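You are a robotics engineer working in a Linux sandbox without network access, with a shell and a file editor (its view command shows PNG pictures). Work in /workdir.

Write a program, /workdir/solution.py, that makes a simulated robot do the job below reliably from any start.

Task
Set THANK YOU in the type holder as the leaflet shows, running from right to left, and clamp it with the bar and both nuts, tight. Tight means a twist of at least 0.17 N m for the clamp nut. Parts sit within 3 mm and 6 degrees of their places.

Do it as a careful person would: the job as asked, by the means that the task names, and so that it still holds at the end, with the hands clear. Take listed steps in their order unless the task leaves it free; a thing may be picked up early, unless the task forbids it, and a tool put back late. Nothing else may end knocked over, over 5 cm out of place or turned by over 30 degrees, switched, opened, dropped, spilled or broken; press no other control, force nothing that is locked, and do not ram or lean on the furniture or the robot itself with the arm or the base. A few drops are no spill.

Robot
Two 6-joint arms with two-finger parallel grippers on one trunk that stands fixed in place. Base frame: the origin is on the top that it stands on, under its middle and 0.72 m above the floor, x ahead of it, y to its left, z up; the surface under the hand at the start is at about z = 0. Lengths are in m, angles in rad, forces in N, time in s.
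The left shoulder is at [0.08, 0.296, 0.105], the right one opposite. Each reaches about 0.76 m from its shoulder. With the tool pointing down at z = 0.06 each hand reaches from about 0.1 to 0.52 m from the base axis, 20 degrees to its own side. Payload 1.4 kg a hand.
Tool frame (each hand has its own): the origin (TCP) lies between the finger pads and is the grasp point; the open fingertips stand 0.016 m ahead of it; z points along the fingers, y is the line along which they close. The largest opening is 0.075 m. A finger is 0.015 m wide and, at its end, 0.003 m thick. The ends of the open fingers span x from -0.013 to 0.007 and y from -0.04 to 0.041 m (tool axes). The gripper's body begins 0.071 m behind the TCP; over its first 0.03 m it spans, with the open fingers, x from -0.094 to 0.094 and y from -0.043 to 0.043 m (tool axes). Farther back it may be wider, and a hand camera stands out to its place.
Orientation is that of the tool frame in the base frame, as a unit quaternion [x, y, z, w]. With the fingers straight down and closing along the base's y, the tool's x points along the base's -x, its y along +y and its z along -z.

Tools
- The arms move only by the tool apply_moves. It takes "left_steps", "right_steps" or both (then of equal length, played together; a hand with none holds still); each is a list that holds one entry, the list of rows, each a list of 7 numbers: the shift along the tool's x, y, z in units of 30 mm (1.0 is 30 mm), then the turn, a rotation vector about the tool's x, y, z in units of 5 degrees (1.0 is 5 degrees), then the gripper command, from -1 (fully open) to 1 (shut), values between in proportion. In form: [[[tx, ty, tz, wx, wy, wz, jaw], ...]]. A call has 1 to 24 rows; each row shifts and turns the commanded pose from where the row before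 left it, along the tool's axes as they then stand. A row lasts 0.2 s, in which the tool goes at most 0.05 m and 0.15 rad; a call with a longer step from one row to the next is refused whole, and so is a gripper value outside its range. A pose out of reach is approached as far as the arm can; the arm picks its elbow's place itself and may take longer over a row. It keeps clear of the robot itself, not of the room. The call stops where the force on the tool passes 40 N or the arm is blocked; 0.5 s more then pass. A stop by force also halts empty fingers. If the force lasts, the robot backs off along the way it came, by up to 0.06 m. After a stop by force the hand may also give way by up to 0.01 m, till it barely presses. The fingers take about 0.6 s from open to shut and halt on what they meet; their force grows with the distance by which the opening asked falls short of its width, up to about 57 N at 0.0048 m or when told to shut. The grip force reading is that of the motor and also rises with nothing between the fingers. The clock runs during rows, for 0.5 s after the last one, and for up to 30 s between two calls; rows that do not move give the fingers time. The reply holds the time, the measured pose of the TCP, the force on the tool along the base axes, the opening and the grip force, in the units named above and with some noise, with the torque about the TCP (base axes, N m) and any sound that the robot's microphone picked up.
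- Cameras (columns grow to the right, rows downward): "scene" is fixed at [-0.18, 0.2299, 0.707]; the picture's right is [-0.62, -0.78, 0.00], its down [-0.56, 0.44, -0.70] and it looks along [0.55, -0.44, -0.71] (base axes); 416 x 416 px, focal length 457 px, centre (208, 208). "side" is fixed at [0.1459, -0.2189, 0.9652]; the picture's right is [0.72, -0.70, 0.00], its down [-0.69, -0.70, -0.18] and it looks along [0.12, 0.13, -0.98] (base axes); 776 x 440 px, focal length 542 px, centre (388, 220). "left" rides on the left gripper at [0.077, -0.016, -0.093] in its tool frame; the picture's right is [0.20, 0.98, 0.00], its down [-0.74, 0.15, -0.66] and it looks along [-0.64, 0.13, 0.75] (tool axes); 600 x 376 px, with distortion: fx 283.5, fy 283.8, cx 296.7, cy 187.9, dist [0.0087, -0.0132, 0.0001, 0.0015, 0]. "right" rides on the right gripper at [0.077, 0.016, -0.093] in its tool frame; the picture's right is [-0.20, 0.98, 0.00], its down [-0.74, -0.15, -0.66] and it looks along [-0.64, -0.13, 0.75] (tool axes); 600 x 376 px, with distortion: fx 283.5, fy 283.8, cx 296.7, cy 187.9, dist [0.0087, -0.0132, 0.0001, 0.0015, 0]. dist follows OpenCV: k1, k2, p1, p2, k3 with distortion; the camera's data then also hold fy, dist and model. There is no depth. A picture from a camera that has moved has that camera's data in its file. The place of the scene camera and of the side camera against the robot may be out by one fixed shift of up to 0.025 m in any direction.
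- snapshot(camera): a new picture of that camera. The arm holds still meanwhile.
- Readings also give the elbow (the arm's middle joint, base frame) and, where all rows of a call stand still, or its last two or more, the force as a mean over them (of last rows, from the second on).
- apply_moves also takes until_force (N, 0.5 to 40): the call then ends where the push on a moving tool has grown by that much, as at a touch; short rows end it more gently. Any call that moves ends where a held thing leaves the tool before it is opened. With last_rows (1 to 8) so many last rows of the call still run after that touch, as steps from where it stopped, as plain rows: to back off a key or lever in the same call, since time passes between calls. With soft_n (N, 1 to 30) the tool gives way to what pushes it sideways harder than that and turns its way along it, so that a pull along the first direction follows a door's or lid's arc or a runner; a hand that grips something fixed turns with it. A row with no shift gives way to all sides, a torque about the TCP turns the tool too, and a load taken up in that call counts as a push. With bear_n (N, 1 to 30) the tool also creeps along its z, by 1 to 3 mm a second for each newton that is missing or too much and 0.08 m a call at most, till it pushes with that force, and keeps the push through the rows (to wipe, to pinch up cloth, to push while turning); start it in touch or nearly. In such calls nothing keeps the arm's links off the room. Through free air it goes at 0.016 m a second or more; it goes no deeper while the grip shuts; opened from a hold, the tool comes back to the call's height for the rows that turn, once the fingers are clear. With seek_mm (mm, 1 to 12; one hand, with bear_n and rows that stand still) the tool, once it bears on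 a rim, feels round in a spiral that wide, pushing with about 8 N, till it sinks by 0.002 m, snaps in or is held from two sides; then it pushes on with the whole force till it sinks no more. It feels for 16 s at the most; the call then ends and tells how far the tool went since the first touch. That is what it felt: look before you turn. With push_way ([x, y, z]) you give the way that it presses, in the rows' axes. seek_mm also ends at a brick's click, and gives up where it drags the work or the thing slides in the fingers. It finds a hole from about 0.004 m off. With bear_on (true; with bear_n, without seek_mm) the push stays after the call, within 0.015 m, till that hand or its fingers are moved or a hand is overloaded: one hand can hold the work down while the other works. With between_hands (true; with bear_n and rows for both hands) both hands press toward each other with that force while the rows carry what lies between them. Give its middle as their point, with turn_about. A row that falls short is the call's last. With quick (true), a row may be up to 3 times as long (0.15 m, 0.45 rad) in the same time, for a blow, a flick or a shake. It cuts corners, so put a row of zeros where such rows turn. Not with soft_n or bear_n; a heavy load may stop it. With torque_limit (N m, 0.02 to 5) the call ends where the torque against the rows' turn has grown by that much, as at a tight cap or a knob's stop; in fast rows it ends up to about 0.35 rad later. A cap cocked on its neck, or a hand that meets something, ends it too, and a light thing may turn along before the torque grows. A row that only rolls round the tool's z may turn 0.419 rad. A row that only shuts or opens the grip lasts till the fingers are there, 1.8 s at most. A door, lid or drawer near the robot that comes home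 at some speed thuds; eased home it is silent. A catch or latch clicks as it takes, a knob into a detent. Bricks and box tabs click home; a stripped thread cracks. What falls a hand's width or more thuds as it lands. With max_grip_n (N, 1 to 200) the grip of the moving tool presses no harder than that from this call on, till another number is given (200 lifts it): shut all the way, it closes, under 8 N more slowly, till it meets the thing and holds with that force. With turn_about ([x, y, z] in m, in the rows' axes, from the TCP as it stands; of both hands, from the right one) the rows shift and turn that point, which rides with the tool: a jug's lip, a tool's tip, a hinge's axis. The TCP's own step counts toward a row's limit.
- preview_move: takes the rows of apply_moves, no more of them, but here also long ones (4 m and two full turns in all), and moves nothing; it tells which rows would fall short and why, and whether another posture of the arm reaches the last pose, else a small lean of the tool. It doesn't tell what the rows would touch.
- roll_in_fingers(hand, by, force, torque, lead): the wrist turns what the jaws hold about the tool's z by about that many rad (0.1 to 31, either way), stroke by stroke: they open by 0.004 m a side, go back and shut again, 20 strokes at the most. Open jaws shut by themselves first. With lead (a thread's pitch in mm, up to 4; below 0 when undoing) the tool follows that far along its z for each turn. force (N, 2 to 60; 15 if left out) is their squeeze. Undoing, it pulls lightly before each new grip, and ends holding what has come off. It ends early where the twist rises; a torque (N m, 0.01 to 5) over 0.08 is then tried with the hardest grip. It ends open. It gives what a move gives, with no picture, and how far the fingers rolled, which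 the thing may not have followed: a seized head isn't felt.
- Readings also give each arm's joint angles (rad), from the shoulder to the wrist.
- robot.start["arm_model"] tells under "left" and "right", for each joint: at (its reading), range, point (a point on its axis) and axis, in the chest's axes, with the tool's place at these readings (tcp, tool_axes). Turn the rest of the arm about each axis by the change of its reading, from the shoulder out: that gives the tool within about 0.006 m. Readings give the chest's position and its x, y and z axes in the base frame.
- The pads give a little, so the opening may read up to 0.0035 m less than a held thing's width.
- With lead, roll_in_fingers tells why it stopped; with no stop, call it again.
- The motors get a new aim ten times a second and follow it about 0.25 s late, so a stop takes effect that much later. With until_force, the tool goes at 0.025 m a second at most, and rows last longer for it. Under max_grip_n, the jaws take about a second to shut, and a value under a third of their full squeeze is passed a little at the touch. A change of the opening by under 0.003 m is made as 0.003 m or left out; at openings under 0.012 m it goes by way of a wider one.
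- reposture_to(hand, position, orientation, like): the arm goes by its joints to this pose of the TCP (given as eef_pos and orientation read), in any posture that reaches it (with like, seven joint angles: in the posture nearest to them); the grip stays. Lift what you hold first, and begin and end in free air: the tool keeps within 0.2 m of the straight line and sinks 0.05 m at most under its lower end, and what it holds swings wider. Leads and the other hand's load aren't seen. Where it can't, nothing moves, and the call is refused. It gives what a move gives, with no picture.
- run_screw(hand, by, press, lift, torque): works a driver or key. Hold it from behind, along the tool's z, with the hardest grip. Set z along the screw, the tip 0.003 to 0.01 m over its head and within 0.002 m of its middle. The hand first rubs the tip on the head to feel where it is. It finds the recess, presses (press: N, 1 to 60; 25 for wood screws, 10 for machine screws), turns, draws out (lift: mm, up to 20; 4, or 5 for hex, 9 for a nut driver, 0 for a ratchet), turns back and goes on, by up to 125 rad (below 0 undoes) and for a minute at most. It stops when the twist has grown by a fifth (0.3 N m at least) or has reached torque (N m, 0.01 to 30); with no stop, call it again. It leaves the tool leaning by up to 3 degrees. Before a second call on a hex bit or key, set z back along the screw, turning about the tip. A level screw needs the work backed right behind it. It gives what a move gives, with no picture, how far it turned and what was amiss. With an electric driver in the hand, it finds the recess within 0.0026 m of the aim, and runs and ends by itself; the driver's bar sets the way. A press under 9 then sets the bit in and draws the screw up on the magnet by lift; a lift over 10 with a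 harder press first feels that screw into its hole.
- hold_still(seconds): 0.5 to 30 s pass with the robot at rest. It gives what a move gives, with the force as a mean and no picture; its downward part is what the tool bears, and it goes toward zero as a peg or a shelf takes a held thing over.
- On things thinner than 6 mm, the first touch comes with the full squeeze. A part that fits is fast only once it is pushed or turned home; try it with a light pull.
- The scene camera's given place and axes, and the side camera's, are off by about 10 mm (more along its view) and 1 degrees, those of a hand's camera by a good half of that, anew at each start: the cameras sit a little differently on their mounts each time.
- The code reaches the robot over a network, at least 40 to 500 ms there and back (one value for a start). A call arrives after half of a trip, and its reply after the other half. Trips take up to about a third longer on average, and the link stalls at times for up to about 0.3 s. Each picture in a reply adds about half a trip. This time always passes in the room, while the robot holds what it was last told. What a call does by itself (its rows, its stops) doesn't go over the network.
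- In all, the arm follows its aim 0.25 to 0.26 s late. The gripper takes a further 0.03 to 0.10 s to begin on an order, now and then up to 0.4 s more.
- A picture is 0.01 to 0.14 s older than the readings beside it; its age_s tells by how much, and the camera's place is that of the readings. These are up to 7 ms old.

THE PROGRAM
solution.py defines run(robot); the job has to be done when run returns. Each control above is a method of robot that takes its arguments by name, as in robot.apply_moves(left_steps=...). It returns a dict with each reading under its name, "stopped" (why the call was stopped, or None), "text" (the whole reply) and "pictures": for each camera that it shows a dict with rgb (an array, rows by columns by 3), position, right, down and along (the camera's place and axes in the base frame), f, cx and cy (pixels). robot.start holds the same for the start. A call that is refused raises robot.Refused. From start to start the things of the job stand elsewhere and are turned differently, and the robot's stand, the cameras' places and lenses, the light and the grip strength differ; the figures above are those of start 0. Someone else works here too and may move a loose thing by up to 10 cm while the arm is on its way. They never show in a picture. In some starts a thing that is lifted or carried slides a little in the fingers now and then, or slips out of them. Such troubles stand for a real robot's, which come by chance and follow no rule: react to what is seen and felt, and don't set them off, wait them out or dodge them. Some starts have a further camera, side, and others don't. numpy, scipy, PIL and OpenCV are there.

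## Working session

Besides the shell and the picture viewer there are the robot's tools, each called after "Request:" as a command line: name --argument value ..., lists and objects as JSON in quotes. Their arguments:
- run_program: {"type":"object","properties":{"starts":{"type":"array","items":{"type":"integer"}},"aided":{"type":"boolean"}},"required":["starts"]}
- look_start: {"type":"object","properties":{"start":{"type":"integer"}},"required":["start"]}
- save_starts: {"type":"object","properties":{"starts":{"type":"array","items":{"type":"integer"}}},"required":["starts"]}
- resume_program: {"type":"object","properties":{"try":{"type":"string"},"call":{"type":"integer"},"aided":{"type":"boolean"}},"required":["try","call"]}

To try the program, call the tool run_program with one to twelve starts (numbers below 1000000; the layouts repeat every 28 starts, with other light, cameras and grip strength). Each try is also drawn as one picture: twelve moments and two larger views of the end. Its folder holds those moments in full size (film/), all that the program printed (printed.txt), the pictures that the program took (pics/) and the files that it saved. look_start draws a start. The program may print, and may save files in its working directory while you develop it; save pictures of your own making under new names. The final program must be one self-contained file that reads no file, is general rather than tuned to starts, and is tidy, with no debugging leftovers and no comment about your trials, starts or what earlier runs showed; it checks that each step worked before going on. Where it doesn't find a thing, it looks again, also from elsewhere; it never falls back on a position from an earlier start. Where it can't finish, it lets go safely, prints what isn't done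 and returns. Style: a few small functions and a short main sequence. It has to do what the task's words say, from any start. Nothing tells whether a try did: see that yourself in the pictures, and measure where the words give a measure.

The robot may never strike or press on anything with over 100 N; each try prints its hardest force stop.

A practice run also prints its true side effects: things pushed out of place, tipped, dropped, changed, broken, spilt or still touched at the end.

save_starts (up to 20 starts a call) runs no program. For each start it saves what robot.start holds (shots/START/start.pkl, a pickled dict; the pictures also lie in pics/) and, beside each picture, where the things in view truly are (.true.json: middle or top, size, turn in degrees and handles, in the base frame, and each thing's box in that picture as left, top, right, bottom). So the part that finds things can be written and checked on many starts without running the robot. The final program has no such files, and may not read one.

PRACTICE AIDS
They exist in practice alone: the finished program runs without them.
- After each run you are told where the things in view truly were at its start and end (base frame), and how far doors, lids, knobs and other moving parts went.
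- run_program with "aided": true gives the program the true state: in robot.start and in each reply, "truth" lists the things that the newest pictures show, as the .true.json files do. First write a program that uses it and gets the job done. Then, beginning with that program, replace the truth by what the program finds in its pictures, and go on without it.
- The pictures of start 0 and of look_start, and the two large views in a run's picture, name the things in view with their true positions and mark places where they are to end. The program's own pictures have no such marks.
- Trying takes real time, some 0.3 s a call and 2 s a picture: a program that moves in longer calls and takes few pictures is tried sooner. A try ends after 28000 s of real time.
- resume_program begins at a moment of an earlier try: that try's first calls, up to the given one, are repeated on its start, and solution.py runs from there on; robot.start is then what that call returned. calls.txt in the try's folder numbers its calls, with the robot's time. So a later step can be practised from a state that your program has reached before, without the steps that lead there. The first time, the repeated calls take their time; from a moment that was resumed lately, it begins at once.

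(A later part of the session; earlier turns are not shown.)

```bash
cd /workdir; cat src/a_geometry.py src/b_view.py
```

```text
"""Set THANK YOU in the type holder and clamp it with the bar and both nuts.

All poses are 4x4 matrices in the holder's frame: the origin lies on the table under the
holder's middle, x runs to the right along the slot, y away from the robot, z up. The hand
camera is located against the mat and the holder in every picture, which also calibrates
the arm; parts are found by fitting their edges.
"""
import contextlib
import copy
import functools
import itertools

import cv2
import numpy as np
from scipy.spatial import ConvexHull
from scipy.spatial.transform import Rotation

MM = 0.001
DEG = np.pi / 180
EX, EY, EZ = np.eye(3)


class Trouble(Exception):
    """A step did not work out."""


# ---------------------------------------------------------------- poses and solids

def unit(v):
    return v / (np.linalg.norm(v, axis=-1, keepdims=True) + 1e-12)


def frame(turn=(0, 0, 0), place=(0, 0, 0)):
    """Poses from rotation vectors and positions."""
    turn, place = np.broadcast_arrays(np.asarray(turn, float), np.asarray(place, float))
    pose = np.zeros(turn.shape[:-1] + (4, 4))
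    pose[..., :3, :3] = Rotation.from_rotvec(np.array(turn).reshape(-1, 3)).as_matrix().reshape(turn.shape + (3,))
    pose[..., :3, 3], pose[..., 3, 3] = place, 1
    return pose


def from_axes(x, z, place=(0, 0, 0)):
    """Poses with the given z axis and the x axis nearest to the given one."""
    x, z, place = np.broadcast_arrays(np.asarray(x, float), unit(np.asarray(z, float)), place)
    y = unit(np.cross(z, x))
    pose = frame(place=place)
    pose[..., :3, :3] = np.stack([np.cross(y, z), y, z], -1)
    return pose


def inv(pose):
    return np.linalg.inv(pose)


def carry(pose, points):
    return np.asarray(points) @ pose[..., :3, :3].swapaxes(-1, -2) + pose[..., None, :3, 3]


def gap(a, b):
    """Shift and rotation vector that lead from pose b to pose a."""
    turn = a[..., :3, :3] @ b[..., :3, :3].swapaxes(-1, -2)
    turn = Rotation.from_matrix(turn.reshape(-1, 3, 3)).as_rotvec().reshape(turn.shape[:-1])
    return np.concatenate([a[..., :3, 3] - b[..., :3, 3], turn], -1)


def nudge(pose, step):
    """The inverse of gap: shift a pose and turn it about its own origin."""
    moved = frame(step[..., 3:]) @ pose
    moved[..., :3, 3] = pose[..., :3, 3] + step[..., :3]
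    return moved


def shifted(pose, shift):
    return frame(place=shift) @ pose


def heading(angle):
    return np.stack([np.cos(angle), np.sin(angle), np.zeros_like(angle)], -1)


def grid(*axes):
    return np.stack(np.meshgrid(*axes, indexing='ij'), -1).reshape(-1, len(axes)).astype(float)


def outline(x, y, z):
    """The closed, counter-clockwise corner list of a level rectangle."""
    return np.array([[x[i], y[j], z] for i, j in ((0, 0), (1, 0), (1, 1), (0, 1), (0, 0))], float)


def along(lines, step):
    """Evenly spaced points and their directions on polylines, as an (n, 2, 3) array."""
    samples = []
    for line in lines:
        for a, b in itertools.pairwise(np.asarray(line, float)):
            n = max(1, round(np.linalg.norm(b - a) / step))
            samples += [(a + (b - a) * (k + .5) / n, unit(b - a)) for k in range(n)]
    return np.array(samples)


class Solid:
    """A convex body."""

    def __init__(self, corners):
        self.corners = np.asarray(corners, float)
        planes = np.unique(ConvexHull(self.corners).equations.round(6) + 0., axis=0)
        self.normals, self.offsets = planes[:, :3], planes[:, 3]

    def moved(self, pose):
        return Solid(carry(pose, self.corners))

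    def distance(self, points):
        """A lower bound of the distance, negative inside."""
        return (points @ self.normals.T + self.offsets).max(-1)

    def hides(self, points, eye, grow):
        """Whether the body, grown by a margin, stands between the points and the eye."""
        near = points @ self.normals.T + self.offsets - grow
        far = (eye @ self.normals.T + self.offsets - grow)[..., None, :]
        cross = near / np.where(near == far, 1e-12, near - far)
        return np.where(near > 0, np.where(far < near, cross, 2), 0).max(-1) < np.where(far > 0, np.where(near > 0, 0, cross), 1).min(-1)


def box(x, y, z):
    return Solid(grid(x, y, z))


# ---------------------------------------------------------------- the work place and the hand

MAT_X, MAT_Y, MAT_Z = (-.2692, .2694), (-.0797, .1692), .008
HOLDER_X, HOLDER_Y, HOLDER_Z = (-.1221, .1221), (-.0381, .0381), .030
SLOT_X, SLOT_Y, SLOT_Z = (-.0739, .0739), (-.01435, .0092), .021
MAT, HOLDER = box(MAT_X, MAT_Y, (0, MAT_Z)), box(HOLDER_X, HOLDER_Y, (MAT_Z, HOLDER_Z))
MAT_EDGES = along([outline(MAT_X, MAT_Y, MAT_Z)], .005)
HOLDER_EDGES = along([outline(HOLDER_X, HOLDER_Y, HOLDER_Z)[::-1]], .003)
SLOT_EDGES = along([outline(SLOT_X, SLOT_Y, HOLDER_Z)], .002)
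MAT_LINES = along([[(x, -.075, MAT_Z), (x, .165, MAT_Z)] for x in .0195 + .0254 * np.arange(-11, 10)] +
                  [[(-.265, y, MAT_Z), (.265, y, MAT_Z)] for y in .0075 + .0254 * np.arange(-3, 7)], .008)

OPEN = .075
TIP, FRONT = .016, .0065
FINGER_OUTER = MM * np.array([(6.5, 3.22, 15), (6.5, 5.18, 4), (6.5, 6.96, -6), (6.5, 9.59, -15),
                              (6.5, 15.85, -30), (6.5, 20.83, -42)])
FINGER_INNER = MM * np.array([(6.5, 0, 16), (-4.7, 0, 16), (-23.73, .47, -5), (-43.55, 1.55, -30)])
FINGER = [MM * np.array(part) for part in (
    [(6.5, 0, 16), (-4.7, 0, 16), (6.5, 3, 16), (-4.7, 3, 16), (6.5, 1, -10), (6.5, 7.7, -10), (-27.7, .7, -10), (-27.7, 7.7, -10)],
    [(6.5, 1, -10), (6.5, 7.7, -10), (-27.7, .7, -10), (-27.7, 7.7, -10), (6.5, 3, -48), (6.5, 24.5, -48), (-62, 3, -48), (-62, 24.5, -48)],
    [(6.5, 3, -48), (6.5, 25.5, -48), (-94, 3, -52), (-94, 25.5, -52), (6.5, 3, -71), (6.5, 25.5, -71), (-94, 3, -71), (-94, 25.5, -71)])]
PALM = box((-.094, .016), (-.065, .065), (-.105, -.0635))


def both_fingers(points, width):
    return [points * [1, side, 1] + [0, side * width / 2, 0] for side in (1, -1)]


def hand_solids(width):
    return [Solid(corners) for part in FINGER for corners in both_fingers(part, width)] + [PALM]


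# ---------------------------------------------------------------- pictures and edge fitting

def blur(image, sigma):
    return cv2.GaussianBlur(image, (0, 0), sigma)


def slopes(image):
    return cv2.Sobel(image, -1, 1, 0, scale=1 / 8), cv2.Sobel(image, -1, 0, 1, scale=1 / 8)


def doubled(normal):
    """Directions with their angle doubled, so that opposite ones agree."""
    x, y = normal[..., 0], normal[..., 1]
    return np.stack([x * x - y * y, 2 * x * y], -1)


class View:
    """A picture with its camera's pose and the hand that stands in front of it."""

    def __init__(self, picture, width=OPEN):
        self.picture, self.rgb = picture, np.asarray(picture['rgb'])
        self.size = np.array(self.rgb.shape[1::-1])
        self.focal = np.array([picture['f'], picture.get('fy', picture['f'])])
        self.centre = np.array([picture['cx'], picture['cy']]) - .5
        self.dist = np.array(picture.get('dist', np.zeros(5)), float)
        self.read = self.pose = from_axes(picture['right'], picture['along'], picture['position'])
        self.width, self.mount = width, None

    @property
    def eye(self):
        return self.pose[:3, 3]

    @property
    def tool(self):
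        return self.pose @ inv(self.mount)

    def project(self, points):
        local = (points - self.eye) @ self.pose[:3, :3]
        flat = np.clip(local[..., :2] / np.maximum(local[..., 2:], 1e-3), -3, 3)
        x, y = flat[..., 0], flat[..., 1]
        r = np.minimum(x * x + y * y, 2.2)
        k1, k2, p1, p2, k3 = self.dist
        gain = 1 + r * (k1 + r * (k2 + r * k3))
        bent = [x * gain + 2 * p1 * x * y + p2 * (r + 2 * x * x), y * gain + p1 * (r + 2 * y * y) + 2 * p2 * x * y]
        return np.stack(bent, -1) * self.focal + self.centre

    def inside(self, pixels, border=3):
        return ((pixels > border) & (pixels < self.size - 1 - border)).all(-1)

    def sample(self, image, pixels):
        """Read an image of any scale at pixel positions."""
        at = ((pixels + .5) * (image.shape[1] / self.size[0]) - .5).astype(np.float32).reshape(-1, 2)
        rows = np.resize(at, (len(at) // 1024 + 1, 1024, 2))
        values = cv2.remap(image, rows, None, cv2.INTER_LINEAR).reshape((-1,) + image.shape[2:])
        return values[:len(at)].reshape(pixels.shape[:-1] + image.shape[2:])

    @functools.lru_cache(maxsize=40)
    def field(self, name):
        return getattr(self, name)().astype(np.float32)

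    def free(self):
        """1 where the room is seen, 0 on the hand and at the picture's border."""
        mask = np.ones(self.rgb.shape[:2], np.uint8)
        if self.mount is not None:
            for solid in hand_solids(self.width):
                pixels = self.project(carry(self.tool, solid.corners)).round().astype(np.int32)
                cv2.fillConvexPoly(mask, cv2.convexHull(pixels), 0)
        return cv2.erode(mask, np.ones((7, 7)), borderValue=0)

    def greenness(self):
        red, green, _ = cv2.split(blur(self.rgb.astype(np.float32), 1))
        return (green - red) / (green + red + 20)

    def borders(self):
        """The fall of the greenness: the outlines of the mat and of what lies on it."""
        return np.dstack(slopes(-self.field('greenness'))) * self.field('free')[..., None] / .025

    def lines(self):
        """Thin bright lines, by strength and doubled direction."""
        gx, gy = slopes(np.log(blur(self.rgb.astype(np.float32).mean(2), .8) + 15))
        (xx, xy), (_, yy) = slopes(gx), slopes(gy)
        return np.dstack([yy - xx, -2 * xy]) / .008

    def edges(self):
        """Colour edges at twice the resolution, by strength and doubled direction."""
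        image = cv2.resize(blur(self.rgb.astype(np.float32), .6), None, fx=2, fy=2, interpolation=cv2.INTER_CUBIC)
        gx, gy = slopes(image)
        field = blur(np.dstack([(gx * gx - gy * gy).sum(2), 2 * (gx * gy).sum(2)]), .8)
        field /= np.sqrt(np.linalg.norm(field, axis=2, keepdims=True)) + 1e-6
        return field / (.03 * cv2.resize(blur(self.rgb.astype(np.float32).mean(2), 5) + 40, None, fx=2, fy=2))[..., None]

    def rough(self):
        """Edges of capped strength, blurred for a search."""
        field = self.field('edges')
        return cv2.resize(blur(field / np.maximum(1, np.linalg.norm(field, axis=2, keepdims=True)), 2), tuple(self.size))

    def sees(self, points, solids=()):
        """Whether points are in the picture and hidden neither by the hand nor by the solids."""
        seen = self.inside(self.project(points))
        for solid in solids:
            seen[seen] = ~solid.hides(points[seen], self.eye, -.2 * MM)
        if self.mount is not None:
            doubt = seen & (self.sample(self.field('free'), self.project(points)) < .5)
            local, hidden = carry(inv(self.tool), points[doubt]), False
            for solid in hand_solids(self.width):
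                hidden = hidden | solid.hides(local, self.mount[:3, 3], .5 * MM)
            seen[doubt] = ~hidden
        return seen

    def normals(self, points, directions):
        """Pixels of edge points, the edges' normals there, and their length in pixels per metre."""
        pixels = self.project(points)
        run = (self.project(points + 1e-4 * directions) - pixels) / 1e-4
        return pixels, unit(run[..., ::-1] * [-1, 1]), np.linalg.norm(run, axis=-1)

    def hits(self, name, points, directions, reach):
        """Where a field peaks across model edges.

        Gives each point's pixels per metre of shift along the three axes, and the offsets and
        strengths of the peaks on its normal.
        """
        pixels, normal, _ = self.normals(points, directions)
        step = .5 if reach < 5 else 1
        offsets = np.arange(-reach - step, reach + 1.5 * step, step)
        values = self.sample(self.field(name), pixels[..., None, :] + offsets[:, None] * normal[..., None, :])
        values = np.einsum('...sk,...k->...s', values, (normal if name == 'borders' else doubled(normal)).astype(np.float32))
        a, b, c = values[..., :-2], values[..., 1:-1], values[..., 2:]
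        strength = np.where((b > a) & (b >= c) & (b > .2), np.minimum(b, 1 + .1 * b), 0)
        place = offsets[1:-1] + step * .5 * (a - c) / np.minimum(a - 2 * b + c, -1e-6)
        best = np.argsort(-strength, -1)[..., :3 if reach < 10 else 8]
        lever = [((self.project(points + 1e-5 * axis) - pixels) * normal).sum(-1) / 1e-5 for axis in np.eye(3)]
        return np.stack(lever, -1), np.take_along_axis(place, best, -1), np.take_along_axis(strength, best, -1)


def twist_rows(lever, points, pivot):
    """How edge points move across their edges as their body shifts, and turns about a pivot."""
    return np.concatenate([lever, np.cross(points - pivot, lever)], -1)


def settle(rows, places, strengths, sigmas, stiffness, pull, weights=1.):
    """The step that best lays edge points on their peaks, with ever narrower matching.

    Gives the step, the information matrix and each point's support, from 0 to about 1.
    """
    step = np.zeros(rows.shape[:-2] + rows.shape[-1:])
    for sigma in sigmas:
        miss = places - rows @ step[..., None]
        share = strengths * np.exp(-.5 * (miss / sigma) ** 2)
        share *= np.asarray(weights)[..., None] / (share.sum(-1, keepdims=True) + .25) / sigma ** 2
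        information = (rows.swapaxes(-1, -2) * share.sum(-1)[..., None, :]) @ rows + stiffness
        force = ((share * places).sum(-1)[..., None] * rows).sum(-2) + pull
        step = np.linalg.solve(information, force[..., None])[..., 0]
    miss = places - rows @ step[..., None]
    return step, information, (np.minimum(strengths, 1) * np.exp(-.5 * (miss / sigma) ** 2)).max(-1)


def landmarks(view, reach):
    """The mat's and the holder's edges in a view: rows for the camera's pose, and the peaks."""
    kinds = [('borders', MAT_EDGES), ('borders', HOLDER_EDGES)] if reach > 10 else [
        ('borders', MAT_EDGES), ('edges', HOLDER_EDGES), ('edges', SLOT_EDGES), ('lines', MAT_LINES)]
    found = []
    for name, model in kinds:
        points, directions = model[view.sees(model[:, 0], [HOLDER])].swapaxes(0, 1)
        lever, places, strengths = view.hits(name, points, directions, reach)
        found.append((-twist_rows(lever, points, view.eye), places, strengths))
    return [np.concatenate(column) for column in zip(*found)]


def find_mat(pictures):
    """The holder's frame in the robot's, roughly, from the fixed cameras."""
    cells = grid(np.arange(-.3, .9, .01), np.arange(-.8, .8, .01), [MAT_Z])
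    green = []
    for view in map(View, pictures):
        pixels = view.project(cells)
        green.append(np.clip(view.sample(view.field('greenness'), pixels) * 8, -.5, 1) * view.inside(pixels))
    green = np.mean(green, 0).reshape(120, 160).astype(np.float32)
    best = []
    for angle in np.arange(0, 360, 2) * DEG:
        x, y, _ = (grid(np.arange(-35, 36), np.arange(-35, 36), [0]) * .01 @ frame(angle * EZ)[:3, :3]).T
        beyond = np.maximum(np.abs(x) - MAT_X[1], np.abs(y - np.mean(MAT_Y)) - np.ptp(MAT_Y) / 2)
        holder = (np.abs(x) < HOLDER_X[1]) & (np.abs(y) < HOLDER_Y[1])
        match = cv2.filter2D(green, -1, np.where(holder, -1., np.where(beyond < 0, 1., -1. * (beyond < .04))).reshape(71, 71))
        match = np.where(cells @ heading(angle + np.pi / 2) > 0, match.ravel(), -np.inf)
        best.append((match.max(), angle, cells[match.argmax()] * [1, 1, 0]))
    _, angle, place = max(best, key=lambda entry: entry[0])
    return frame(angle * EZ, place)


def find_mount(views, nominal):
    """The hand camera's true pose in the tool frame, from the open fingers in its pictures."""
    lines = [FINGER_OUTER[:3], FINGER_OUTER[3:], FINGER_INNER, MM * np.array([(6.5, .7, 16), (6.5, 2.2, 16)])]
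    points, directions = along([side for line in lines for side in both_fingers(line, OPEN)], 1.5 * MM).swapaxes(0, 1)
    view = View(dict(views[0].picture))
    view.pose = nominal
    view.field = {name: np.median([other.field(name) for other in views], 0) for name in ('edges', 'rough')}.get
    shifts = grid(*[np.arange(-24, 25, 1.5) * MM] * 3)
    wanted = doubled(view.normals(points, directions)[1])
    score = [(view.sample(view.field('rough'), view.project(points - part[:, None])) * wanted).sum((1, 2))
             for part in np.array_split(shifts, 16)]
    view.pose = shifted(nominal, shifts[np.concatenate(score).argmax()])
    stiffness = np.diag(np.repeat([.02, .003], 3) ** -2)
    for reach in (4, 3, 2):
        lever, places, strengths = view.hits('edges', points, directions, reach)
        step, _, support = settle(-twist_rows(lever, points, view.eye), places, strengths,
                                  np.geomspace(reach / 2, .5, 5), stiffness, stiffness @ gap(nominal, view.pose))
        view.pose = nudge(view.pose, step)
    if support.mean() < .5:
        raise Trouble('the fingers are not recognised in the hand camera')
    return view.pose
```

```bash
cd /workdir; cat src/c_arm.py src/d_motion.py
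```

```text
# ---------------------------------------------------------------- the arm

BAND = DEG * np.array([.35, 1.1, .8, .78, .78, .65])
PLAY = DEG * np.array([.16, .05, .03, .09, .14, .06])
LEADS, JERK = np.outer([-1, 1], BAND + PLAY), .2 * DEG
SOME_JOINTS = grid(*[(0, 1)] * 6)[1:]
SPREAD = np.repeat([.025, .008, .015, .03, .02, .06, .0008, .001, .003, .0012], [2, 1, 2, 1, 3, 3, 6, 3, 3, 6])


class Chain:
    """The nominal kinematics of an arm in the robot's frame."""

    def __init__(self, start, side):
        model, chest = start['arm_model'][side], np.array(start['chest position'])
        self.rest, self.limits, points, axes = (np.delete(np.array(model[key], float), 2, 0)
                                                for key in ('at', 'range', 'point', 'axis'))
        self.points, self.axes = points + chest, unit(axes)
        self.home = from_axes(model['tool_axes'][0], model['tool_axes'][2], model['tcp'] + chest)

    def links(self, joints):
        turns = frame(self.axes * (joints - self.rest)[..., None]) @ frame(place=-self.points)
        turns[..., :3, 3] += self.points
        return np.stack(list(itertools.accumulate(np.moveaxis(turns, -3, 0), np.matmul)), -3)

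    def forward(self, joints):
        return self.links(joints)[..., -1, :, :] @ self.home

    def inverse(self, goals, seed=None):
        """Joint angles for tool poses, and how far they stay from their limits (negative: no solution)."""
        if seed is None:
            out = goals[..., :3, 3] - .19 * goals[..., :3, 2] - .044 * goals[..., :3, 0] - self.points[0]
            seed = [0, .2, 1.5, 1.2, 1.57, 0] + np.arctan2(out[..., 1:2], out[..., :1]) * self.axes[0, 2] * np.eye(6)[0]
            near = inv(self.forward(seed)) @ goals
            seed[..., 5] = np.arctan2(near[..., 1, 0], near[..., 0, 0]) * np.sign(self.axes[5] @ self.home[:3, 2])
        joints = np.broadcast_to(seed, goals.shape[:-2] + (6,))
        for _ in range(14):
            links = self.links(joints)
            pose = links[..., -1, :, :] @ self.home
            miss = gap(goals, pose)
            if np.abs(miss).max() < 1e-6:
                break
            axes = (links[..., :3, :3] @ self.axes[..., None])[..., 0]
            slope = twist_rows(axes, carry(links, self.points[:, None])[..., 0, :], pose[..., None, :3, 3])[..., [3, 4, 5, 0, 1, 2]]
            step = np.linalg.solve(slope @ slope.swapaxes(-1, -2) + 1e-5 * np.eye(6), slope @ miss[..., None])[..., 0]
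            joints = joints + step * .5 / np.maximum(.5, np.abs(step).max(-1, keepdims=True))
        room = np.minimum(joints - self.limits[:, 0] - [0, 0, .25, 0, .3, 0], self.limits[:, 1] - joints).min(-1)
        return joints, np.where(np.abs(miss).max(-1) < 1e-4, room, -1)


class Arm:
    """An arm with its camera, calibrated in the holder's frame as it goes."""

    def __init__(self, robot, side, holder):
        self.robot, self.side, self.chain = robot, side, Chain(robot.start, side)
        self.base, self.state, self.doubt = inv(holder), np.zeros(30), np.diag(SPREAD ** 2)
        self.nominal = self.mount = inv(self.chain.home) @ View(robot.start['pictures'][side]).read
        self.reply, self.joints, self.lag = robot.start, self.chain.rest, np.zeros(6)
        self.aim, self.seen, self.opening, self.adrift = self.chain.rest, self.chain.rest, OPEN, True
        self.leads, self.walls = LEADS, []

    def reading(self, name):
        return np.array(self.reply[f'{self.side}_{name}'])

    @property
    def width(self):
        return float(self.reading('gripper_width'))

    def ends(self, state):
        return nudge(self.base, state[..., :6]), frame(state[..., 21:24], state[..., 18:21])

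    def bend(self, state, lag):
        """The links' angles less the motors'."""
        return state[..., 6:12] + state[..., 24:] - lag * (PLAY + state[..., 12:18])

    def tool_at(self, joints, lag=0, state=None):
        state = self.state if state is None else state
        base, flange = self.ends(state)
        return base @ self.chain.forward(joints + self.bend(state, lag)) @ flange

    @property
    def tool(self):
        return self.tool_at(self.joints, self.lag)

    def solve(self, tools, seed=None):
        """Motor angles for true tool poses, and their room to the limits."""
        base, flange = self.ends(self.state)
        joints = self.chain.inverse(inv(base) @ tools @ inv(flange), seed)[0] - self.bend(self.state, 0)
        miss = np.abs(gap(self.tool_at(joints), tools)).max(-1)
        return joints, np.where(miss < 1e-4, self.chain.inverse(self.chain.forward(joints), joints)[1], -1)

    def track(self, joints):
        self.lag = np.clip(self.lag + (joints - self.joints) / PLAY, -1, 1)
        self.joints = joints

    def call(self, name, **arguments):
        self.reply = getattr(self.robot, name)(**arguments)
        self.track(np.delete(self.reading('joint angles'), 2))

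    def rows(self, aims):
        """The rows of a move that takes the motors' aims through the given angles."""
        poses = self.chain.forward(np.vstack([self.aim, aims]))
        rows = gap(inv(poses[:-1]) @ poses[1:], np.eye(4)) / np.repeat([.03, 5 * DEG], 3)
        return np.c_[rows, np.full(len(rows), 1 - 2 * self.opening / OPEN)]

    def between(self, aims, pace=1.):
        """Joint angles a row apart, on straight lines through the given ones."""
        steps = []
        for a, b in itertools.pairwise([self.aim, *aims]):
            probe = self.chain.forward(np.linspace(a, b, 17))
            speed = np.linalg.norm(gap(probe[1:], probe[:-1]).reshape(16, 2, 3), axis=2) / [.045, .14]
            steps += list(np.linspace(a, b, int(16 * speed.max() / pace) + 2)[1:])
        return steps

    def allows(self, *goals):
        """Whether the arm can go through the postures without meeting the robot."""
        self.anchor()
        steps = self.between(goals)
        rows = self.rows([part[-1] for part in np.array_split(steps, min(24, len(steps)))])
        with contextlib.suppress(self.robot.Refused):
            return 'every row is in reach' in self.robot.preview_move(**{f'{self.side}_steps': [rows.tolist()]})['text']
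        return False

    def play(self, aims, pace=1., **options):
        """Send the motors' aims through the given angles and let the arm settle."""
        rows = self.rows(self.between(aims, pace) + 3 * [aims[-1]])
        for part in np.array_split(rows, -(-len(rows) // 24)):
            self.call('apply_moves', **{f'{self.side}_steps': [part.tolist()]}, **options)
            cut = self.reply['stopped'] or next((key for key in self.reply if 'out of reach' in key), None)
            if cut:
                self.aim, self.adrift = self.joints, True
                raise Trouble(cut)
        self.aim = aims[-1]

    def grip(self, opening, force=200):
        """Work the fingers. The arm may relax meanwhile, so its commanded pose is not known afterwards."""
        self.anchor()
        self.opening = opening
        with contextlib.suppress(Trouble):
            self.play([self.aim], max_grip_n=force)
        self.aim, self.adrift = self.joints, True

    def anchor(self):
        """After a call was cut short, make the commanded pose known again."""
        if self.adrift:
            pose, joints = self.chain.forward(self.joints), self.joints
            with contextlib.suppress(self.robot.Refused):
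                self.call('reposture_to', hand=self.side, position=pose[:3, 3].tolist(), like=np.insert(joints, 2, 0).tolist(),
                          orientation=Rotation.from_matrix(pose[:3, :3]).as_quat().tolist())
                self.aim, self.adrift = joints, False

    @property
    def posture(self):
        """The joint angles, less the play that the last move has taken up."""
        return self.joints + self.bend(self.state, self.lag) - self.bend(self.state, 0)

    def swing(self, *goals, free=True, **options):
        """Move through postures, leading each motor by its friction; moves in free air tell how much that is."""
        self.anchor()
        aims, lead = [], self.aim - self.posture
        for a, b in itertools.pairwise([self.posture, *goals]):
            ways = np.array([a - b, b - a]) > .05 * DEG
            lead, before = np.select(ways, self.leads, lead), lead
            aims += [a + lead, b + lead][int(np.all(lead == before)):]
        self.play(aims, **options)
        if free:
            lesson = (.25 * ways + .2 * ways.any(0)) * np.clip(b - self.posture, -.8 * DEG, .8 * DEG)
            self.leads = np.clip(LEADS + .98 * (self.leads - LEADS) + lesson, LEADS - 1.3 * DEG, LEADS + 1.3 * DEG)

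    def postures(self, tools):
        joints, room = self.solve(np.asarray(tools), self.joints)
        if np.any(room < 0):
            raise Trouble('a pose is out of reach')
        return joints

    def follow(self, *tools):
        """Go gently through tool poses at which the hand may touch something."""
        self.swing(*self.postures(tools), free=False, pace=.3)

    def slopes(self, posture):
        """How the tool moves with each joint."""
        return gap(self.tool_at(posture + 1e-5 * np.eye(6)), self.tool_at(posture)) / 1e-5

    def reach(self, tool, leeway, tries=5):
        """Bring the tool near a pose in free air. The joints jerk, so as few as possible do the correcting."""
        self.swing(self.postures(tool))
        for _ in range(tries):
            print('  miss', gap(self.tool, tool) * np.repeat([1000, 57.3], 3))  #DEV
            miss = gap(tool, self.tool) / leeway
            if np.linalg.norm(miss) < 1:
                break
            slopes = self.slopes(self.posture) / leeway * SOME_JOINTS[..., None]
            steps = np.linalg.solve(slopes @ slopes.swapaxes(1, 2) + np.eye(6) / (3 * DEG) ** 2, slopes @ miss[:, None])
            left = ((miss - (steps * slopes).sum(1)) ** 2).sum(1) + ((slopes * JERK) ** 2).sum((1, 2))
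            self.swing(self.posture + steps[left.argmin(), :, 0])

    def snapshot(self):
        view = View(self.robot.snapshot(camera=self.side)['pictures'][self.side], self.width)
        self.track(self.chain.inverse(view.read @ inv(self.nominal), self.joints)[0])
        view.joints, view.lag, view.mount = self.joints, self.lag, self.mount
        return view

    def predict(self, view):
        """Set a view's pose from the calibration; gives that pose's slope by the calibration's terms."""
        poses = self.tool_at(view.joints, view.lag, self.state + 1e-6 * np.eye(31, 30, -1)) @ self.mount
        view.pose, view.mount = poses[0], self.mount
        return gap(poses[1:], poses[0]).T / 1e-6

    def locate(self, view):
        """Fit a view to the mat and the holder, and learn from it if enough of their edges are found."""
        keep = np.r_[np.ones(24), np.full(6, np.exp(-np.abs(view.joints - self.seen).max() / .3 - .1))]
        self.state, self.seen = self.state * keep, view.joints
        self.doubt = self.doubt * np.outer(keep, keep) + np.diag((1 - keep ** 2) * SPREAD ** 2)
        slope = self.predict(view)
        stiffness = inv(slope @ self.doubt @ slope.T + np.diag(np.repeat([.1 * MM, .0003], 3) ** 2))
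        expected = view.pose
        for reaches, trust in (((6, 2.5), 1), ((20, 11, 6, 2.5), .2), ((50, 35, 20, 11, 6, 2.5), .05)):
            view.pose = expected
            for reach in reaches:
                step, information, support = settle(*landmarks(view, reach), np.geomspace(reach / 2, max(.6, reach / 10), 5),
                                                    trust * stiffness, trust * stiffness @ gap(expected, view.pose), .1)
                view.pose = nudge(view.pose, step)
            view.support = support.sum() / (len(support) + 10)
            if view.support > .5:
                break
        else:
            view.pose = expected
            return view
        information += (1 - trust) * stiffness
        view.note = trust, gap(view.pose, expected)  #DEV
        gain = self.doubt @ slope.T @ stiffness
        self.state = self.state + gain @ gap(view.pose, expected)
        self.doubt = self.doubt - gain @ (inv(stiffness) - inv(information)) @ gain.T
        return view

    def anneal(self, views, state):
        """Fit the calibration to some views, from a first guess. Gives the share of edges found, and the result."""
        stiffness, self.state = np.diag(SPREAD ** -2), state
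        for reach in (90, 70, 50, 35, 25, 16, 11, 8, 5, 4):
            found = []
            for view in views:
                slope = self.predict(view)
                rows, places, strengths = landmarks(view, reach)
                found.append((rows @ slope, places, strengths))
            step, _, support = settle(*map(np.concatenate, zip(*found)), np.geomspace(reach / 2, reach / 4, 4), stiffness,
                                      -stiffness @ self.state, .1)
            self.state = self.state + step
        return support.mean(), self.state

    def calibrate(self, views):
        """Find the camera's mount, the arm's base and the joints' offsets from a few views of the mat."""
        self.mount = find_mount(views, self.nominal)
        guesses = np.vstack([np.zeros(30), *[side * np.diag(SPREAD)[[0, 1, 9]] for side in (1, -1)]])
        fits = [self.anneal(views, guess) for guess in guesses]
        print(np.array([fit[0] for fit in fits]))  #DEV
        self.state = max(fits, key=lambda fit: fit[0])[1]
        if np.median([self.locate(view).support for view in views]) < .5:
            raise Trouble('the mat is not recognised')


# ---------------------------------------------------------------- moving and looking

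SAFE_Z = .062
RESTS = [box((x - .004, x + .004), (.095, .145), (MAT_Z, .018)) for x in (-.07, .07)]
STUD_X, STUD_Y, STUD_Z = (.104, -.104), -.022, .042
STUDS = [box((x - .003, x + .003), (STUD_Y - .003, STUD_Y + .003), (HOLDER_Z, STUD_Z)) for x in STUD_X]
WRIST = [box((-.01, .105), (-.005, .04), (-.135, -.088)), box((-.09, 0), (-.045, .045), (-.27, -.105))]


def down(yaw, pitch=0., roll=0.):
    """Tool poses with the fingers down and the camera looking along a heading."""
    yaw, pitch, roll = (np.asarray(angle)[..., None] for angle in (yaw, pitch, roll))
    return frame(yaw * EZ) @ np.diag([-1., 1, -1, 1]) @ frame(pitch * EY) @ frame(roll * EX)


def leaflet(left=-.33, right=.3):
    return Solid([(x, y, z) for x in (left, right) for y, z in ((.209, 0), (.4, .265), (.42, 0))])


def furniture(arm):
    """The robot's pole and the arm's own foot."""
    base = arm.ends(arm.state)[0]
    ring = heading(np.arange(8) * np.pi / 4)
    return [Solid(carry(base, np.vstack([ring * radius, ring * radius + height * EZ]) + place * (1 - EZ)))
            for place, radius, height in ((np.zeros(3), .06, .8), (arm.chain.points[0], .05, .3))]


def hull(arm, load=()):
    """Points that span the hand and its load, in the tool frame."""
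    return np.vstack([solid.corners for solid in hand_solids(max(arm.opening, arm.width)) + WRIST] + list(load))


def aloft(arm, tools, load=(), height=SAFE_Z):
    """Whether the hand and its load are above all parts and off the tall things."""
    points = carry(tools, hull(arm, load))
    return (points[..., 2].min(-1) > height) & np.all([solid.distance(points).min(-1) > .008 for solid in arm.walls], 0)


def raised(arm, joints, load=()):
    """The nearest posture above the given one from which the arm can travel."""
    tool = arm.tool_at(joints)
    rise = max(0, SAFE_Z + .01 - carry(tool, hull(arm, load))[:, 2].min())
    out = unit((tool[:3, 3] - carry(arm.base, arm.chain.points)[0]) * (1 - EZ))
    steps = [np.r_[rise * EZ, np.cross(out, EZ) * lean] for lean in np.arange(0, 25, 3) * DEG]
    options, room = arm.solve(nudge(np.tile(tool, (len(steps), 1, 1)), np.array(steps)), joints)
    return options[np.argmax(np.minimum(room, .02))] if room.max() > 0 else joints


def travel(arm, goal, load=(), then=()):
    """Go to a posture over everything that lies on the table, if the postures after it are allowed too."""
    start, end = raised(arm, arm.joints, load), raised(arm, goal, load)
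    middle = arm.solve(shifted(down(np.pi / 2), [0, -.03, .13]))[0]
    for blend in (0, .25, .5, .75, 1):
        vias = [np.r_[(posture + blend * (middle - posture))[:5], posture[5]] for posture in (start, end)]
        route = [start, *vias, end]
        path = np.concatenate([np.linspace(a, b, 12)[1:-1] for a, b in itertools.pairwise(route) if np.any(a != b)] + [vias])
        if (blend == 1 or aloft(arm, arm.tool_at(path), load, SAFE_Z - .008).all()) and arm.allows(*route, goal, *then):
            return arm.swing(*route, goal)
    raise Trouble('there is no way to a pose')


def viewpoints(arm, targets, distance, step):
    """Postures from which the camera sees one of the targets just ahead of the fingers."""
    turns = down(*(grid(np.arange(0, 360, step), [-18, 5, 28], [-25, 0, 25]) * DEG).T)
    spot = arm.mount[:3, 3] + distance * np.array([-.42, 0, .91])
    tools = (frame(place=targets)[:, None] @ turns @ frame(place=-spot)).reshape(-1, 4, 4)
    tools = tools[aloft(arm, tools, height=.05)]
    joints, room = arm.solve(tools)
    return joints[room > .06], tools[room > .06]


def choose_views(arm, targets, cells, distance, count, known=()):
    """Postures that show the cells well and from different sides, in a short order."""
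    joints, tools = viewpoints(arm, targets, distance, 20 if len(targets) < 5 else 40)
    lens = View(arm.robot.start['pictures'][arm.side])
    lens.pose, lens.mount = arm.mount, arm.mount

    def worth(tool):
        pixels = lens.project(carry(inv(tool), cells))
        rays = cells - (tool @ arm.mount)[..., None, :3, 3]
        sharp = np.minimum(1, distance / np.linalg.norm(rays, axis=-1)) ** 3 * -unit(rays)[..., 2]
        return sharp * lens.sample(cv2.erode(lens.field('free'), np.ones((25, 25)), borderValue=0), pixels), unit(rays)

    def served(gains, rays, gain, ray):
        return gains * (1 - gain * (.45 + .55 * np.exp(-np.linalg.norm(rays - ray, axis=-1) / .5)))

    gains, rays = worth(tools)
    gains *= (1 - .8 * (1 + tools[:, 2, 2]))[:, None]
    for view in known:
        gains = served(gains, rays, *worth(view.tool))
    chosen, order = [], [arm.joints]
    for _ in range(min(count, len(joints))):
        best = (gains.sum(1) / (1 + .1 * np.abs(joints - arm.joints).max(1))).argmax()
        gains = served(gains, rays, *worth(tools[best]))
        chosen.append(joints[best])
    while chosen:
        order.append(chosen.pop(np.argmin(np.abs((chosen - order[-1]) * [3, 3, 3, 1, 1, 1]).max(1))))
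    return order[1:]


def look(arm):
    return arm.locate(arm.snapshot())


def take_views(arm, postures):
    views = []
    for posture in postures:
        with contextlib.suppress(Trouble):
            travel(arm, posture)
            views.append(look(arm))
    return views


def park(arm):
    """Lean the idle arm back, so that its hand clears the leaflet, and turn it away."""
    arm.swing(*[np.r_[turn, lean, arm.joints[2:]] for turn, lean in ((arm.joints[0], -.8), (-.8, -.8), (-1.4, -.3))])


def prepare(robot):
    """Park the left arm and calibrate the right one over the mat."""
    pictures = robot.start['pictures']
    holder = find_mat([pictures[name] for name in ('scene', 'side') if name in pictures])
    park(Arm(robot, 'left', holder))
    arm, views = Arm(robot, 'right', holder), []
    for x, y, yaw in ((.17, -.07, 90), (.1, -.02, 30), (-.05, -.02, 20), (-.12, -.07, 90), (-.1, .04, 165), (.08, .01, 130)):
        joints, room = arm.solve(shifted(down(yaw * DEG + np.array([0, -.3, .3, -.6])), [x, y, .12]))
        with contextlib.suppress(Trouble):
            if room.max() > .03:
                arm.swing(joints[np.argmax(room > .03)])
                views.append(arm.snapshot())
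    arm.calibrate(views)
    arm.walls = [leaflet(), *furniture(arm)]
    return arm, views
```

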